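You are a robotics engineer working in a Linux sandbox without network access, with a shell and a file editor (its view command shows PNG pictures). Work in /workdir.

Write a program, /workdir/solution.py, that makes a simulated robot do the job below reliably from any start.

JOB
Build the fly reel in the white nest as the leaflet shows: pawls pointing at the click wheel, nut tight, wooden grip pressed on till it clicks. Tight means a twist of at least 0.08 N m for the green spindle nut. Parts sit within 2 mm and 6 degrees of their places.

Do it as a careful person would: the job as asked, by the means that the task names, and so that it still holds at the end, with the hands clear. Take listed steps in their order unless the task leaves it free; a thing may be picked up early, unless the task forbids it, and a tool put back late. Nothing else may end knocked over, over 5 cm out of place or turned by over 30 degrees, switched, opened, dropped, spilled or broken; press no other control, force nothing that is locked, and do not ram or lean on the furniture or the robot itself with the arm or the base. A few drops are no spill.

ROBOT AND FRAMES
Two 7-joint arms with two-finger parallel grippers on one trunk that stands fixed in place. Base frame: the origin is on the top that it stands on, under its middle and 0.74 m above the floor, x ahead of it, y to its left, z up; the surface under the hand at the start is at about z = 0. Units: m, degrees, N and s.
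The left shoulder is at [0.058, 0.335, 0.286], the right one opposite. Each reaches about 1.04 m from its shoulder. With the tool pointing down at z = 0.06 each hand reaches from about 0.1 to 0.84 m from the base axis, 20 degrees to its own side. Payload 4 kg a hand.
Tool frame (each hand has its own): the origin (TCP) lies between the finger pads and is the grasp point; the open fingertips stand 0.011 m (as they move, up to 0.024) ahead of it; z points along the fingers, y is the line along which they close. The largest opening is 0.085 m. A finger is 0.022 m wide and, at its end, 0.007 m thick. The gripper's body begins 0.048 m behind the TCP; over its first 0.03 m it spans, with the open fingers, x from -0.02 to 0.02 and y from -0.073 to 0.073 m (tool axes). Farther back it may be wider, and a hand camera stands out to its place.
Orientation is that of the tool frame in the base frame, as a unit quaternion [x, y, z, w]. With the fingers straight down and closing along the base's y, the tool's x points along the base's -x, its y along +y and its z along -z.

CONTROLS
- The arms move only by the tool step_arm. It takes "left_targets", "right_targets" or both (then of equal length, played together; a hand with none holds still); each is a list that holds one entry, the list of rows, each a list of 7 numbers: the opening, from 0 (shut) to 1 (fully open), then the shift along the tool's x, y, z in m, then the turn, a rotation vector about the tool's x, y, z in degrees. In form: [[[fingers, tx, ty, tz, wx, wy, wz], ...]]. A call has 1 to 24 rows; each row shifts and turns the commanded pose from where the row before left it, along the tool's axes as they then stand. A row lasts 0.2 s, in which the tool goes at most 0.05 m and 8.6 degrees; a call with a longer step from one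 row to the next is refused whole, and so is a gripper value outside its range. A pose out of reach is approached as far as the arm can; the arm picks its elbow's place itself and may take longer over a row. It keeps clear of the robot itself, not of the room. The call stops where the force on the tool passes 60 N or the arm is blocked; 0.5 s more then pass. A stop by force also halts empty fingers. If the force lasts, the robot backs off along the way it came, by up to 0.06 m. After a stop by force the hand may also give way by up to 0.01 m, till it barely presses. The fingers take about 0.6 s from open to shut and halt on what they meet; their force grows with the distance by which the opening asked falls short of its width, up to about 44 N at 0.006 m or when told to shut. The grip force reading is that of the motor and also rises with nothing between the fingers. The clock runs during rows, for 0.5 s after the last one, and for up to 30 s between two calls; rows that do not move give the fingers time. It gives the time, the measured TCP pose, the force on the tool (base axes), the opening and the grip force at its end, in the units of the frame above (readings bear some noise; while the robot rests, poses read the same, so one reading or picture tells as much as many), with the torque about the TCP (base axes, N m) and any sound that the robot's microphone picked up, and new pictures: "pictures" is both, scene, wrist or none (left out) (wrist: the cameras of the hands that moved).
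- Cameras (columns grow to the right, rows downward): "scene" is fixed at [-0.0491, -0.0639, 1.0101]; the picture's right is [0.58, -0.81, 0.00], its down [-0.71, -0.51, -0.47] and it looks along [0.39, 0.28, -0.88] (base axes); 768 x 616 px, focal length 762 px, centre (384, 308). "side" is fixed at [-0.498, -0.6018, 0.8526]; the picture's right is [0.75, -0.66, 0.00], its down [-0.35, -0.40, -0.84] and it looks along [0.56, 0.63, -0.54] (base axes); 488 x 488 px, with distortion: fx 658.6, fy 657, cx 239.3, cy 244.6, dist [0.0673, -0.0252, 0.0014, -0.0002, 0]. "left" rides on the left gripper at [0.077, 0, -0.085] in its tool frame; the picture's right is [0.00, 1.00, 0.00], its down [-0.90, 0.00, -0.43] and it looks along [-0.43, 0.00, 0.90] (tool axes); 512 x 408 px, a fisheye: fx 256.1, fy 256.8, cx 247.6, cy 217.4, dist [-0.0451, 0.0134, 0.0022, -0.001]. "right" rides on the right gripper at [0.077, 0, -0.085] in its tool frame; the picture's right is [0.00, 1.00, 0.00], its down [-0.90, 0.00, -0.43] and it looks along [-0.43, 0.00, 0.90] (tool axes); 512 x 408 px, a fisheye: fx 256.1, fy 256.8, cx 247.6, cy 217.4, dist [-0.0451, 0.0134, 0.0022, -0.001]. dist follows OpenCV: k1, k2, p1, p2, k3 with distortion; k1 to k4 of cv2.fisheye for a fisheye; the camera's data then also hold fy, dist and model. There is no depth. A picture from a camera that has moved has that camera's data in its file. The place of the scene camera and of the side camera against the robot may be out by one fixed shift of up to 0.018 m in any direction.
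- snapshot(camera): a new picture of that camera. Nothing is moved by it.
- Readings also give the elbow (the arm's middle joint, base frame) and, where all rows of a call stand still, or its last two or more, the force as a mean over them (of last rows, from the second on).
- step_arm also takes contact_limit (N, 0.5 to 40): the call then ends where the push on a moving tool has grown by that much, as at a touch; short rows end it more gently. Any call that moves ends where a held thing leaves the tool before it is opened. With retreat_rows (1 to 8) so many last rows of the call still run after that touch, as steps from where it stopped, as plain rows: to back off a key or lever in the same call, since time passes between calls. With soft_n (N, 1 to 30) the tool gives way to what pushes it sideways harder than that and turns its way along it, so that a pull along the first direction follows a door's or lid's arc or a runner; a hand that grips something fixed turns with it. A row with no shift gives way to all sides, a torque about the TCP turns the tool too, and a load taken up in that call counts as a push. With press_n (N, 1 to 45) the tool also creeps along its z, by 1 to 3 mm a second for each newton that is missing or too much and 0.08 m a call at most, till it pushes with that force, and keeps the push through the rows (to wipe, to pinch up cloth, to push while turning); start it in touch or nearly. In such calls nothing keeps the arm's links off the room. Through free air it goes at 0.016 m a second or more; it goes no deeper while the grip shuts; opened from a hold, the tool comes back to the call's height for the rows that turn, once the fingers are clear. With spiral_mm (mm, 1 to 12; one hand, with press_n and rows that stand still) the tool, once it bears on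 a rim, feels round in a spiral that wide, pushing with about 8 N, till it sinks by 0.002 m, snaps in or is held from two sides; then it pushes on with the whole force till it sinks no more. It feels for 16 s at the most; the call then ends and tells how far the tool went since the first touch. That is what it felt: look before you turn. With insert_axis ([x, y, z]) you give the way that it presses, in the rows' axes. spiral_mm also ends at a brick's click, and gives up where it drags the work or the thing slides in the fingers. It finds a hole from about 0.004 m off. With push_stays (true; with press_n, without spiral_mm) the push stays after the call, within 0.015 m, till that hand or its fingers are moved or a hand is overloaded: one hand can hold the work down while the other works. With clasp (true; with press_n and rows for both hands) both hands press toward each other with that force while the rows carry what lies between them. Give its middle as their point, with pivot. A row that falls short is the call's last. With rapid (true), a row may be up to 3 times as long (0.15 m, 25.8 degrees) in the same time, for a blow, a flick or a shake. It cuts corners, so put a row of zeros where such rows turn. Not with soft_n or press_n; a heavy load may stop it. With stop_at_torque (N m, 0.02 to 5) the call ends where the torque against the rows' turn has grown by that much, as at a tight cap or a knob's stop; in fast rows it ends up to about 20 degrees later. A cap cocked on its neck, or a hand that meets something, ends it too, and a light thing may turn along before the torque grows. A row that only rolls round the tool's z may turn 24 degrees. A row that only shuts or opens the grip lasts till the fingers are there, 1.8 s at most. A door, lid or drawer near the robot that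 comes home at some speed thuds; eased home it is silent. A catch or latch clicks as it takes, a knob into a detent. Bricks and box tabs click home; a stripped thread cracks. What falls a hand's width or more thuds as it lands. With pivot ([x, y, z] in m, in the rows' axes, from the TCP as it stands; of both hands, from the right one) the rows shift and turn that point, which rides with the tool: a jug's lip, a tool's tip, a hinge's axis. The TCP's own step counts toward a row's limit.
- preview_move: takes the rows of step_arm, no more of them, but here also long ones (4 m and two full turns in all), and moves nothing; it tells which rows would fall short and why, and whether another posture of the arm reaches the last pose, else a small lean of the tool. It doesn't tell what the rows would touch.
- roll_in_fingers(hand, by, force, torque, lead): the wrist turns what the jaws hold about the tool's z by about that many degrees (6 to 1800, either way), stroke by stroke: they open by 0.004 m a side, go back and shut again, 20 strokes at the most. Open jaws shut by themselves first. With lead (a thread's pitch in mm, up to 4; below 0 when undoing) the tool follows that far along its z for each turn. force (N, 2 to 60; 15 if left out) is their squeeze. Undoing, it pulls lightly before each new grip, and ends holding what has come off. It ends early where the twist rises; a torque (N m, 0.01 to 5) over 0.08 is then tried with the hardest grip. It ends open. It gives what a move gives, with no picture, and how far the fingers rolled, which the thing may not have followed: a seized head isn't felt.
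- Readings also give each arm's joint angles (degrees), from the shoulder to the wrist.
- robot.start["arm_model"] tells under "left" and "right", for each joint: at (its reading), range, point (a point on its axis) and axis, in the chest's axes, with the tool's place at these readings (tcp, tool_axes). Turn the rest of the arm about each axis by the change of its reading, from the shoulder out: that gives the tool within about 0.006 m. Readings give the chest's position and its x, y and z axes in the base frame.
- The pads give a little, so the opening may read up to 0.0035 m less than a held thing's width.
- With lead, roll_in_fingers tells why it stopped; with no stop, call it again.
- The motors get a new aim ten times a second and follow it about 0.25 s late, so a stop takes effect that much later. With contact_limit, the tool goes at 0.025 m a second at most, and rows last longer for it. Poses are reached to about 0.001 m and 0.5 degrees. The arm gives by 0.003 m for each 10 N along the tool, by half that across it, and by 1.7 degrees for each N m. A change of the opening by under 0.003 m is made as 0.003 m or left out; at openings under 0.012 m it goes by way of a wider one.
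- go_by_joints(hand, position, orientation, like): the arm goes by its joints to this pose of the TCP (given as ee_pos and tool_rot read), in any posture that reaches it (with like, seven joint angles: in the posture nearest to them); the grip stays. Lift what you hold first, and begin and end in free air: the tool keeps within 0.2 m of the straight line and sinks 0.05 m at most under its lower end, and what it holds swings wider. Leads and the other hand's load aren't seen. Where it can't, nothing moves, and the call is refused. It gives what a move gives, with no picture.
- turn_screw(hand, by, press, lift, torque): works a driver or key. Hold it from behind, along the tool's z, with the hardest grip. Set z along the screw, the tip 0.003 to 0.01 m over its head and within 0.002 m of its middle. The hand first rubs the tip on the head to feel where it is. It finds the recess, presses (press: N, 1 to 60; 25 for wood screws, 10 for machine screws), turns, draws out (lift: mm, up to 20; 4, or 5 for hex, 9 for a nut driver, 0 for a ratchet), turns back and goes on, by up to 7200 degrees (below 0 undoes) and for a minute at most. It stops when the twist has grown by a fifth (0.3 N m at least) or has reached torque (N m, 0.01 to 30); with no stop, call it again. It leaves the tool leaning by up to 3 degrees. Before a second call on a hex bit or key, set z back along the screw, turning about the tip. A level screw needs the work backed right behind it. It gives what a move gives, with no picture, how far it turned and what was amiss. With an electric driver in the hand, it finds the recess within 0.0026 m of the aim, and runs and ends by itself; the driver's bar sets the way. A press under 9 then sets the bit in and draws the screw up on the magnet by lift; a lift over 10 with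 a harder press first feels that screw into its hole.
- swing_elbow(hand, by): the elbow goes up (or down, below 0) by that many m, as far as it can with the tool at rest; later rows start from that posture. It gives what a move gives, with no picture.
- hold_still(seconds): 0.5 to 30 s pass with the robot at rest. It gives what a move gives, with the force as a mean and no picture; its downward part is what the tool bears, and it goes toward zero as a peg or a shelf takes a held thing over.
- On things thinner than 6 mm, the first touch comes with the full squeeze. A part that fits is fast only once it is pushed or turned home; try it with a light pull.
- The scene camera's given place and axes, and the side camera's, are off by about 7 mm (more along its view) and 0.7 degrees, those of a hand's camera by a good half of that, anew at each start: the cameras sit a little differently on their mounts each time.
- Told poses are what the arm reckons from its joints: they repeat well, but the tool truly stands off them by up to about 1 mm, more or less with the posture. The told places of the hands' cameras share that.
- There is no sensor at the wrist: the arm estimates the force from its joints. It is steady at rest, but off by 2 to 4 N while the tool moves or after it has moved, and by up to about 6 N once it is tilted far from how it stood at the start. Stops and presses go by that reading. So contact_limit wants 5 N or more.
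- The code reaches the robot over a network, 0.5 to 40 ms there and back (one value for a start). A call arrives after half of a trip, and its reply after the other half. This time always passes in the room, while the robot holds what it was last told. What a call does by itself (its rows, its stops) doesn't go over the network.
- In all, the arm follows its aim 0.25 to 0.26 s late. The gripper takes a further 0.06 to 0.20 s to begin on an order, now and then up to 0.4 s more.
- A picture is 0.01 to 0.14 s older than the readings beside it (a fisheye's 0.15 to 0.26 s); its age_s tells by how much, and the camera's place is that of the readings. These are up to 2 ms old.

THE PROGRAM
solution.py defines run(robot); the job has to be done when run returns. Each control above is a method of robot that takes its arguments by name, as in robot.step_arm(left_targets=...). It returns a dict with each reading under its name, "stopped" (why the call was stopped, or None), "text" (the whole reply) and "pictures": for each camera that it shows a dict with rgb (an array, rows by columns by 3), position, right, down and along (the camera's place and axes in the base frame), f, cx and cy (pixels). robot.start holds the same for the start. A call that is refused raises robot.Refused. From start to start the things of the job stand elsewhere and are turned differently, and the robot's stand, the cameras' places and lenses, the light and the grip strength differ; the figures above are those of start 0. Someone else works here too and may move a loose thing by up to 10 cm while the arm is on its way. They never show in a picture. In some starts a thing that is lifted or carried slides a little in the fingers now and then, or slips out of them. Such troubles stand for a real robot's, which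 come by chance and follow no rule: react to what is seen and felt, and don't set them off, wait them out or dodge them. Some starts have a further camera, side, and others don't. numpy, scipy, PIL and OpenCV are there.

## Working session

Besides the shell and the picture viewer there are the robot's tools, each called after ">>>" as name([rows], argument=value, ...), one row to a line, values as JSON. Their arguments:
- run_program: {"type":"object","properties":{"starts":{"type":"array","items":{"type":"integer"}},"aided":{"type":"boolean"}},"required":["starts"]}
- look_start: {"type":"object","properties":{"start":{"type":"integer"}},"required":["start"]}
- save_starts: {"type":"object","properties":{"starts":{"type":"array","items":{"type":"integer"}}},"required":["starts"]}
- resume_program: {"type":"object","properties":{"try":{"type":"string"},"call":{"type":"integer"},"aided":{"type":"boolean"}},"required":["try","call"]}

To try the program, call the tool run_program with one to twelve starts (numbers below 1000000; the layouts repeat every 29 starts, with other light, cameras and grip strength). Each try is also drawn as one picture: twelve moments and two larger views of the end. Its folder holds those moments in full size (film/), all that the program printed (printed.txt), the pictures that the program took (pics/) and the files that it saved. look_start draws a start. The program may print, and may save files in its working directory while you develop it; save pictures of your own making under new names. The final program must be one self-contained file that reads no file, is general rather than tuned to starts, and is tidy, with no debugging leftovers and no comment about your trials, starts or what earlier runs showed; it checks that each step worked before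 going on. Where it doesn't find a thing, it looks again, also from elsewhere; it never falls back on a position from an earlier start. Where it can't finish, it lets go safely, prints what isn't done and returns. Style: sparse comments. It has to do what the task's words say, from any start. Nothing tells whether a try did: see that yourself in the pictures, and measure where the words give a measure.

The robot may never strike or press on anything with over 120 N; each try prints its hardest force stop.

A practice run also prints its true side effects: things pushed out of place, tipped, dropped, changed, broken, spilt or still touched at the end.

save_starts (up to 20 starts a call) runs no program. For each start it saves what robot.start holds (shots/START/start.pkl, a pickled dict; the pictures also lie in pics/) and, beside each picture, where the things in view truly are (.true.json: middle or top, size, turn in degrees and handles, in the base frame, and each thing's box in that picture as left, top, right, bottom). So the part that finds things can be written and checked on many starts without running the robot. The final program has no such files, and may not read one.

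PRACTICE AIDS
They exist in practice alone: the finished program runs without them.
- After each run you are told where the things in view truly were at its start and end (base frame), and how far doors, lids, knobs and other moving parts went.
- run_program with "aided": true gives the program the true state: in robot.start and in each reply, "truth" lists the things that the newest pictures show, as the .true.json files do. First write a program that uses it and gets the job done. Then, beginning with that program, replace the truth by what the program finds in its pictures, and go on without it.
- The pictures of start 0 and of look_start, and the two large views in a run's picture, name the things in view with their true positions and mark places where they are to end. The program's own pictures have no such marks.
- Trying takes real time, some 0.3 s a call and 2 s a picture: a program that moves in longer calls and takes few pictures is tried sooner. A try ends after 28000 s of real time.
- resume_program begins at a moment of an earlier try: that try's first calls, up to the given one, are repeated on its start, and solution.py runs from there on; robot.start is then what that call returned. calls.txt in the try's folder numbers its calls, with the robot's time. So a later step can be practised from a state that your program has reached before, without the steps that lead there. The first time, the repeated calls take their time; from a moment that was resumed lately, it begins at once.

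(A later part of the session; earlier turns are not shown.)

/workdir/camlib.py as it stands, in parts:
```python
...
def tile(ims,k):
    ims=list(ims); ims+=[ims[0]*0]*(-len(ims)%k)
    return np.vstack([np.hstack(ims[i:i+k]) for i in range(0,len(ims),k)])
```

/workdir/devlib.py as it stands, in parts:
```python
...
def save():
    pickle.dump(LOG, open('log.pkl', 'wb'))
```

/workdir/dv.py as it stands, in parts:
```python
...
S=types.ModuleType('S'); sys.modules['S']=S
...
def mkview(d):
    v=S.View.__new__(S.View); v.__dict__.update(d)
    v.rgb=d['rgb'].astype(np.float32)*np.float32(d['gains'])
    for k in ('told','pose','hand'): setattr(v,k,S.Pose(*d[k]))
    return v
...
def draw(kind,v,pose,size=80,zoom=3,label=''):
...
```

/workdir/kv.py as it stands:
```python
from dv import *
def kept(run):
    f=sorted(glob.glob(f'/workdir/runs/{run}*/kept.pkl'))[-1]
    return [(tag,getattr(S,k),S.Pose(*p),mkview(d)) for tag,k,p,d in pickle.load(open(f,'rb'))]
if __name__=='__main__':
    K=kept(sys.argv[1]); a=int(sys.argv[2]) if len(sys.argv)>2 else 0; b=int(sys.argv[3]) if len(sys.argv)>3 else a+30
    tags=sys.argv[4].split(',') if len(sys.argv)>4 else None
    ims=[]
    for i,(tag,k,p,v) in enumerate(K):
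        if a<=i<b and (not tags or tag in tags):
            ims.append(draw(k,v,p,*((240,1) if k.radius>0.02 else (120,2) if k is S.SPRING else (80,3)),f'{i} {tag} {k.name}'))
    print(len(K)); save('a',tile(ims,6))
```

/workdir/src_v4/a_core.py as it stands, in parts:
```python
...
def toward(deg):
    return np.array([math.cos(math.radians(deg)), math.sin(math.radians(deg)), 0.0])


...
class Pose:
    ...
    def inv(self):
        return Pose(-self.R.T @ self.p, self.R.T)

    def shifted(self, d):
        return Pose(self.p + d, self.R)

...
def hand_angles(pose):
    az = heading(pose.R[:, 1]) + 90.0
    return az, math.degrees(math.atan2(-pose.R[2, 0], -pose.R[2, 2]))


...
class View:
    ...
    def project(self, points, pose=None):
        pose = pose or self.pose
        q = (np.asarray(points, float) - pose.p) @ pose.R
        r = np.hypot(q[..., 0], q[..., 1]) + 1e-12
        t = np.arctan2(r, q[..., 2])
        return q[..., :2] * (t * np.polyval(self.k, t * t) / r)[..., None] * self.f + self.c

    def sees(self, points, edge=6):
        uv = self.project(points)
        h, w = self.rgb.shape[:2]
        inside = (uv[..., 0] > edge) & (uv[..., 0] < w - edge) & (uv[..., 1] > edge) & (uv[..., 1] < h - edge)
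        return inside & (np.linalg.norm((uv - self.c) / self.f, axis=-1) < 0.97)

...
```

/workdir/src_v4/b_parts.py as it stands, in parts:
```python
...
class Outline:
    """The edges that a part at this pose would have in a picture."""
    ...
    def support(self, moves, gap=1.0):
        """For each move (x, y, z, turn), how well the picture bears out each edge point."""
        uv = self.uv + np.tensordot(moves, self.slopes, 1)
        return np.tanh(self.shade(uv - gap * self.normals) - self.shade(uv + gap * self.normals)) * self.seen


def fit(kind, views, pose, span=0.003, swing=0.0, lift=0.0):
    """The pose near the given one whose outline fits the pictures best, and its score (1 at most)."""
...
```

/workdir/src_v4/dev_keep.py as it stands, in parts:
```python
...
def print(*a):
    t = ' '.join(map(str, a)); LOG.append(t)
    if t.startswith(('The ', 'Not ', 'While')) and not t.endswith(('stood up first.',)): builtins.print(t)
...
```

View /workdir/v/a.png

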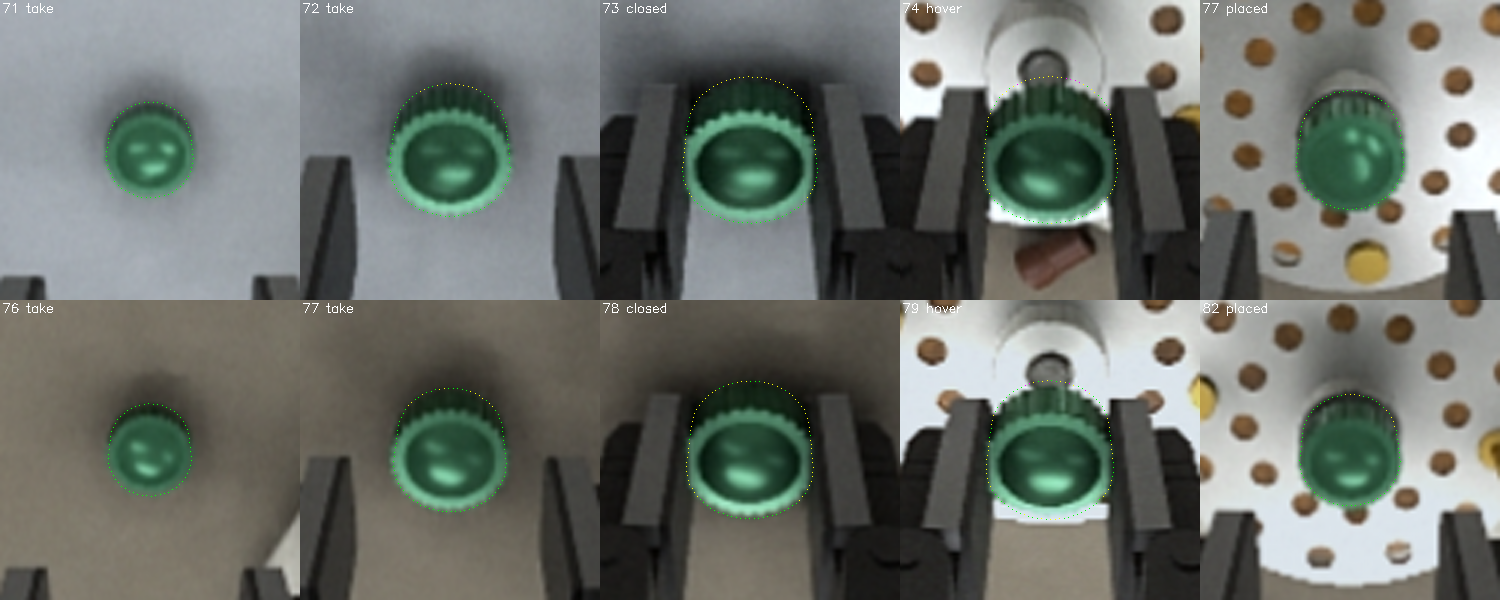

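```bash
cd /workdir && grep -v preview runs/037_start61/log.txt | tail -22 | cut -c1-330; cat > t.py <<'E'
from kv import *
K=kept('037_start61'); ims=[]
for i,(tag,k,p,v) in enumerate(K):
    if i>=61:
        T=[t for t in v.truth if t['name']=='red pawl' and t['tilt']>20]
        if T and v.sees(np.array(T[0]['centre'])):
            c=v.project(T[0]['centre']); print(i,tag,T[0],c)
            ims.append(cv2.resize(cv2.getRectSubPix(v.rgb,(50,50),tuple(map(float,c))),None,fx=5,fy=5,interpolation=cv2.INTER_CUBIC))
save('a',tile(ims[:12],6))
E
python3 t.py | head -3
```

```text
  closed 0.012 0.23 [-0.35 -0.1   0.6 ] -0.0
  carried 0.012 0.24 [ 0.22 -0.09  0.  ] -0.0
  lowered [0.18 0.49 3.2 ] True [2.  0.2 1.3] 
  seen [0.21 0.2 ] -0.8 0.62
The pawl once more: it had to be moved first.
== state 11 pawl call 218
plan pawl right [30. -0.] [30. -0.] [ 0.   0.  28.2] 0.0
  seen [-0.08 -0.14] 0.0 0.71
  seen [ 0.08 -0.14] -0.7 0.49
  down [-0.23 -0.76 -0.6 ] False [ 0.9  1.4 -1.3]
  closed 0.012 0.23 [-0.11 -0.16  0.14] -0.1
   SHORT [230.55 221.2   48.06] [30.  0.] [229.8 221.3  48.4] [30. -0.] [ 1.1  1.3 -0.1] [68.2, 51.8, -8.8, 76.0, 8.8, 53.0, -49.1] {'stopped': 'stopped in row 6 (right hand): the held thing left the tool; the commanded pose is now the measured one'}
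  carried 0.0 0.02 [ 1.29  4.67 -0.  ] 25.2
The pawl once more: it slipped out of the fingers.
== state 12 pawl call 228
   unwound [-58.5, 27.2, 20.1, 63.8, -8.8, 90.3, -38.5]
stock 9 / 9 [('spoo', 382, 200, 0, 0.93), ('nut', 308, 474, 0, 0.6), ('bear', 193, 441, 0, 0.95), ('bear', 382, 495, 0, 0.91), ('grip', 161, 274, 0, 0.65), ('spac', 424, 375, 0, 0.64), ('pawl', 233, 229, 0, 0.55), ('spri', 193, 142, 0, 0.67), ('spri', 304, 51, 0, 0.59)]
plan pawl left [-26.  15.] [-30.  15.] [-1.92  0.   27.52] 1.4
  seen [-3.37  1.08] -163.2 0.41
The pawl once more: it lay elsewhere.
Not done: the pawl could not be fitted. Still to fit: pawl, spring, spring, bearing, spacer, bearing, spool, nut, grip
The verdict: 11 seen; frame z 0.037 tilt 0 odd: [('pawl spring', np.float64(188.1), 89.0, 0), ('small spool bearing', np.float64(146.8), 0, 0), ('red pawl', np.float64(118.5), 75.0, 90), ('pawl spring', np.float64(247.6), 72.0, 0), ('small spool bearing', np.float64(171.4), 0, 0), ('brass bearing spacer', np.float64(128.4), 0, 0
62 hover {'name': 'red pawl', 'centre': [0.232, 0.23, 0.005], 'size': [0.016, 0.012, 0.008], 'yaw': 168.0, 'tilt': 90, 'foot_top_z': [-0.005, 0.014]} [230.117  237.3293]
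63 survey {'name': 'red pawl', 'centre': [0.232, 0.23, 0.005], 'size': [0.016, 0.012, 0.008], 'yaw': 168.0, 'tilt': 90, 'foot_top_z': [-0.005, 0.014]} [319.4085  42.2706]
64 survey {'name': 'red pawl', 'centre': [0.232, 0.23, 0.005], 'size': [0.016, 0.012, 0.008], 'yaw': 168.0, 'tilt': 90, 'foot_top_z': [-0.005, 0.014]} [317.8253 213.6775]
```

View /workdir/v/a.png

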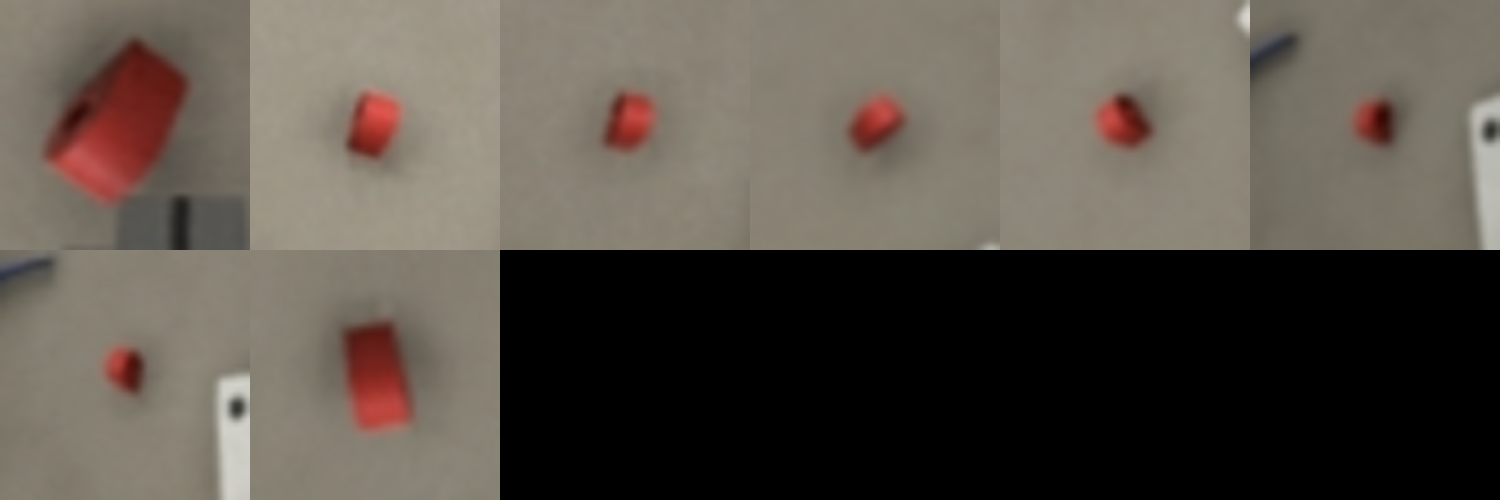

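```bash
cd /workdir && cat > t.py <<'E'
from kv import *
D=[]
for r in ['037_start%d'%s for s in range(58,66)]:
  for i,(tag,k,p,v) in enumerate(kept(r)):
    if tag=='closed': c=(v,p)
    if tag=='hover': 
        pk=lambda v:{**{a:b for a,b in v.__dict__.items()},'rgb':v.rgb.astype(np.uint8),'gains':np.ones(3),**{a:(getattr(v,a).p,getattr(v,a).R) for a in('told','pose','hand')}}
        D.append((r[-2:],i,[n for n,x in S.__dict__.items() if x is k][0],pk(c[0]),(c[1].p,c[1].R),pk(v)))
pickle.dump(D,open('/tmp/held.pkl','wb'))
E
python3 t.py; cat > t.py <<'E'
from kv import *
D=pickle.load(open('/tmp/held.pkl','rb')); ims=[]
for r,i,k,c,p,v in D:
    if k!='BEARING': continue
    k=getattr(S,k); c=mkview(c); v=mkview(v); p=S.Pose(*p); held=c.hand.inv()@p; e=v.hand@held
    a=S.fit(k,[v],e,0.0005); b=S.fit(k,[v],e,0.006)
    print(r,i,(held.p*1000).round(1),round(S.fit(k,[c],p,0.0005)[1],2),round(a[1],2),round(b[1],2),((b[0].p-e.p)@v.hand.R*1000).round(1))
    if (r,i) in (('58',74),('58',91),('65',95),('65',101)) or len(ims)<4: ims+=[draw(k,c,p,80,3,f'{r} {i} closed'),draw(k,v,e,80,3,'hover')]
save('a',tile(ims,6))
E
python3 t.py
```

```text
58 50 [ 5.8 -0.1 27.1] 0.35 0.38 0.38 [-0.1  0.   0. ]
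58 55 [-0.6  0.  26.3] 0.98 0.59 0.59 [-0.1 -0.   0. ]
58 69 [-10.    0.2  25.9] 0.7 0.27 0.27 [-0.2 -0.1 -0.1]
58 74 [-0.4  0.  26.4] 0.61 0.14 0.29 [-5.4 -0.1  0. ]
58 75 [-0.4  0.  26.4] 0.61 0.87 0.87 [-0.  -0.1 -0. ]
58 80 [ 0.7  0.  25.7] 0.64 0.21 0.21 [-0.  -0.1  0. ]
58 85 [-0.2  0.1 25.6] 0.58 0.17 0.23 [-5.4 -0.1 -0. ]
58 86 [-0.2  0.1 25.6] 0.58 0.49 0.49 [-0. -0. -0.]
58 91 [ 0.1  0.1 25.9] 0.62 0.19 0.25 [-5.6 -0.2  0. ]
58 92 [ 0.1  0.1 25.9] 0.62 0.52 0.52 [-0.  0.  0.]
58 97 [ 0.2  0.  26.3] 0.61 0.2 0.25 [-5.9 -0.2 -0. ]
58 98 [ 0.2  0.  26.3] 0.61 0.51 0.51 [0. 0. 0.]
58 103 [ 0.1  0.1 25.8] 0.63 0.21 0.23 [-6.  -0.2  0. ]
58 104 [ 0.1  0.1 25.8] 0.63 0.5 0.5 [0. 0. 0.]
58 109 [ 0.5  0.  26.1] 0.6 0.19 0.24 [-6.1 -0.  -0. ]
58 110 [ 0.5  0.  26.1] 0.6 0.51 0.52 [-0.  0. -0.]
58 115 [-0.3  0.1 26. ] 0.62 0.23 0.25 [-5.7 -0.1  0. ]
59 48 [-0.3 -0.  26. ] 0.68 0.46 0.46 [ 0.  -0.1  0. ]
59 62 [ 4.4  0.  27.7] 0.89 0.88 0.88 [-0.1 -0.1  0. ]
59 67 [-0.2 -0.1 25.9] 0.99 0.8 0.8 [-0.2  0.1  0. ]
60 48 [-0.   0.1 25.9] 0.72 0.48 0.48 [0.1 0.1 0. ]
60 62 [ 0.6  0.2 25.6] 0.54 0.3 0.3 [ 0.2 -0.   0. ]
63 53 [ 0.2 -0.2 26.2] 1.0 0.98 0.98 [-0.1  0.1  0. ]
63 67 [ 0.  -0.2 25.5] 0.74 0.95 0.95 [-0.3  0.  -0. ]
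64 45 [-0.   0.1 25.6] 0.98 0.96 0.95 [-0.1  0.   0. ]
64 52 [-0.1  0.1 25.9] 0.96 0.96 0.96 [-0.1  0.1 -0. ]
65 63 [ 0.5  0.2 26.5] 0.61 0.44 0.44 [-0.1 -0.2 -0. ]
65 90 [-13.8   0.3  23.7] 0.91 0.72 0.72 [-0.  -0.1 -0. ]
65 95 [ 0.7  0.2 25.8] 0.55 0.28 0.27 [-2.7 -0.8 -0. ]
65 96 [ 0.7  0.2 25.8] 0.55 0.84 0.84 [-0.1  0.   0. ]
65 101 [ 0.5  0.2 26.3] 0.88 0.19 0.25 [-2.7 -0.9  0. ]
65 102 [ 0.5  0.2 26.3] 0.88 0.8 0.8 [0. 0. 0.]
65 107 [-0.1  0.2 26.2] 0.88 0.36 0.36 [-0.3  0.1 -0. ]
```

View /workdir/v/a.png

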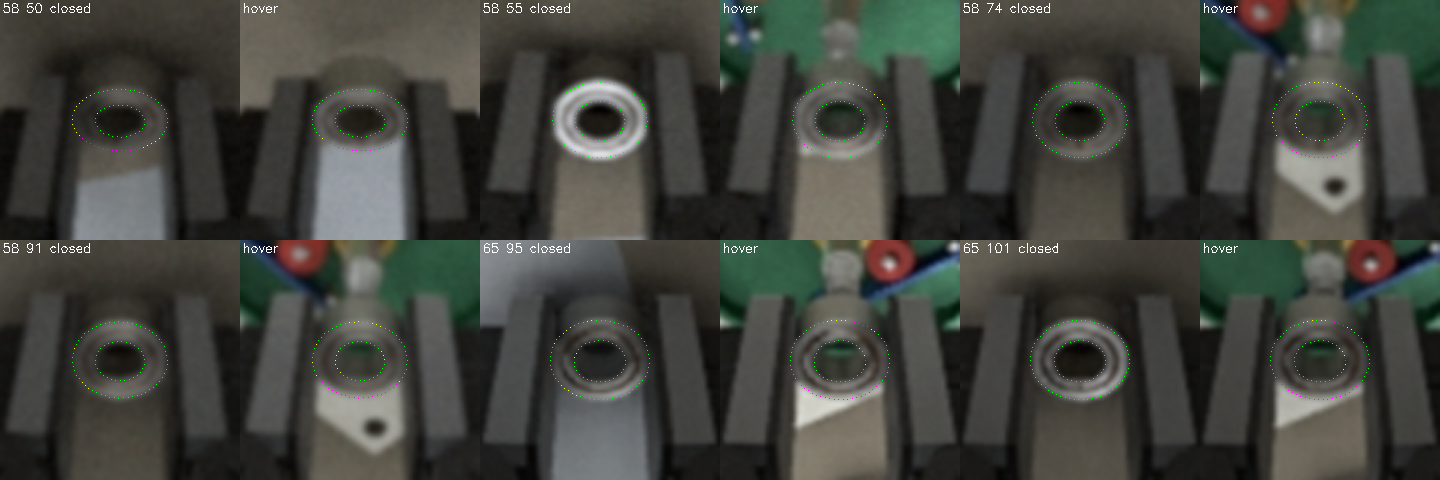

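```bash
cd /workdir && cat > t.py <<'E'
from kv import *
import collections
D=pickle.load(open('/tmp/held.pkl','rb'))
sup=S.Outline.support
for name,f in (('plain',lambda s:s),('clip0',lambda s:np.maximum(s,0)),('half',lambda s:np.maximum(s,-0.5*s))):
  S.Outline.support=lambda self,m,gap=1.0:f(sup(self,m,gap))
  R=collections.defaultdict(list)
  for r,i,kn,c,p,v in D:
    if (r,i) in (('61',62),('63',36),('65',18)): continue
    k=getattr(S,kn); c=mkview(c); v=mkview(v); p=S.Pose(*p); held=c.hand.inv()@p; e=v.hand@held
    b=S.fit(k,[v],e,0.006,10); d=(b[0].p-e.p)@v.hand.R*1000
    x=S.toward(S.hand_angles(v.hand)[0])
    w=[S.Outline(k,v,e.shifted(x*s*S.MM)).support(np.zeros((1,4))).mean() for s in (-6,-5,-4,-3,-2,2,3,4,5,6)]
    own=S.fit(k,[v],e,0.0005,0)[1]
    R[kn].append((d[0],d[1],own,own-max(w)))
  print(name)
  for kn,a in R.items():
    a=np.array(a); print(f'  {kn:10} n {len(a)} jumps {(np.hypot(a[:,0],a[:,1])>1.3).sum()} rms {np.sqrt(np.median(a[:,:2]**2,0)).round(2)} min score {a[:,2].min():.2f} margin min {a[:,3].min():.2f} med {np.median(a[:,3]):.2f}')
E
python3 t.py
```

```text
plain
  FRAME      n 8 jumps 0 rms [0.06 0.12] min score 0.34 margin min 0.10 med 0.18
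  WHEEL      n 8 jumps 0 rms [0.1  0.03] min score 0.34 margin min 0.14 med 0.18
  PAWL       n 24 jumps 0 rms [0.12 0.11] min score 0.15 margin min 0.05 med 0.11
  SPRING     n 15 jumps 0 rms [0.14 0.13] min score 0.28 margin min 0.07 med 0.16
  BEARING    n 33 jumps 9 rms [0.13 0.06] min score 0.14 margin min -0.14 med 0.35
  SPACER     n 5 jumps 0 rms [0.13 0.15] min score 0.28 margin min 0.05 med 0.25
  SPOOL      n 2 jumps 0 rms [0.13 0.06] min score 0.64 margin min 0.39 med 0.42
  NUT        n 2 jumps 0 rms [0.66 0.05] min score 0.38 margin min 0.08 med 0.15
  LYING_GRIP n 11 jumps 0 rms [0.07 0.06] min score 0.31 margin min 0.01 med 0.17
  GRIP       n 1 jumps 0 rms [0.07 0.07] min score 0.45 margin min 0.19 med 0.19
clip0
  FRAME      n 8 jumps 0 rms [0.06 0.1 ] min score 0.35 margin min 0.09 med 0.15
  WHEEL      n 8 jumps 0 rms [0.1  0.03] min score 0.34 margin min 0.14 med 0.18
  PAWL       n 24 jumps 0 rms [0.1  0.12] min score 0.16 margin min 0.05 med 0.11
  SPRING     n 15 jumps 0 rms [0.14 0.1 ] min score 0.29 margin min 0.07 med 0.15
  BEARING    n 33 jumps 2 rms [0.08 0.04] min score 0.26 margin min 0.01 med 0.29
  SPACER     n 5 jumps 0 rms [0.13 0.17] min score 0.33 margin min 0.07 med 0.20
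  SPOOL      n 2 jumps 0 rms [0.13 0.1 ] min score 0.66 margin min 0.36 med 0.39
  NUT        n 2 jumps 0 rms [0.32 0.07] min score 0.38 margin min 0.08 med 0.11
  LYING_GRIP n 11 jumps 0 rms [0.06 0.06] min score 0.33 margin min 0.01 med 0.17
  GRIP       n 1 jumps 0 rms [0.07 0.07] min score 0.45 margin min 0.17 med 0.17
half
  FRAME      n 8 jumps 0 rms [0.06 0.1 ] min score 0.36 margin min 0.08 med 0.14
  WHEEL      n 8 jumps 0 rms [0.1  0.03] min score 0.34 margin min 0.14 med 0.18
  PAWL       n 24 jumps 0 rms [0.13 0.1 ] min score 0.17 margin min 0.04 med 0.11
  SPRING     n 15 jumps 0 rms [0.14 0.1 ] min score 0.29 margin min 0.07 med 0.14
  BEARING    n 33 jumps 1 rms [0.1  0.04] min score 0.29 margin min 0.06 med 0.25
  SPACER     n 5 jumps 0 rms [0.13 0.18] min score 0.36 margin min 0.08 med 0.18
  SPOOL      n 2 jumps 0 rms [0.07 0.09] min score 0.66 margin min 0.35 med 0.37
  NUT        n 2 jumps 0 rms [0.56 0.14] min score 0.41 margin min 0.09 med 0.11
  LYING_GRIP n 11 jumps 0 rms [0.06 0.06] min score 0.34 margin min 0.01 med 0.17
  GRIP       n 1 jumps 0 rms [0.16 0.07] min score 0.45 margin min 0.16 med 0.16
```

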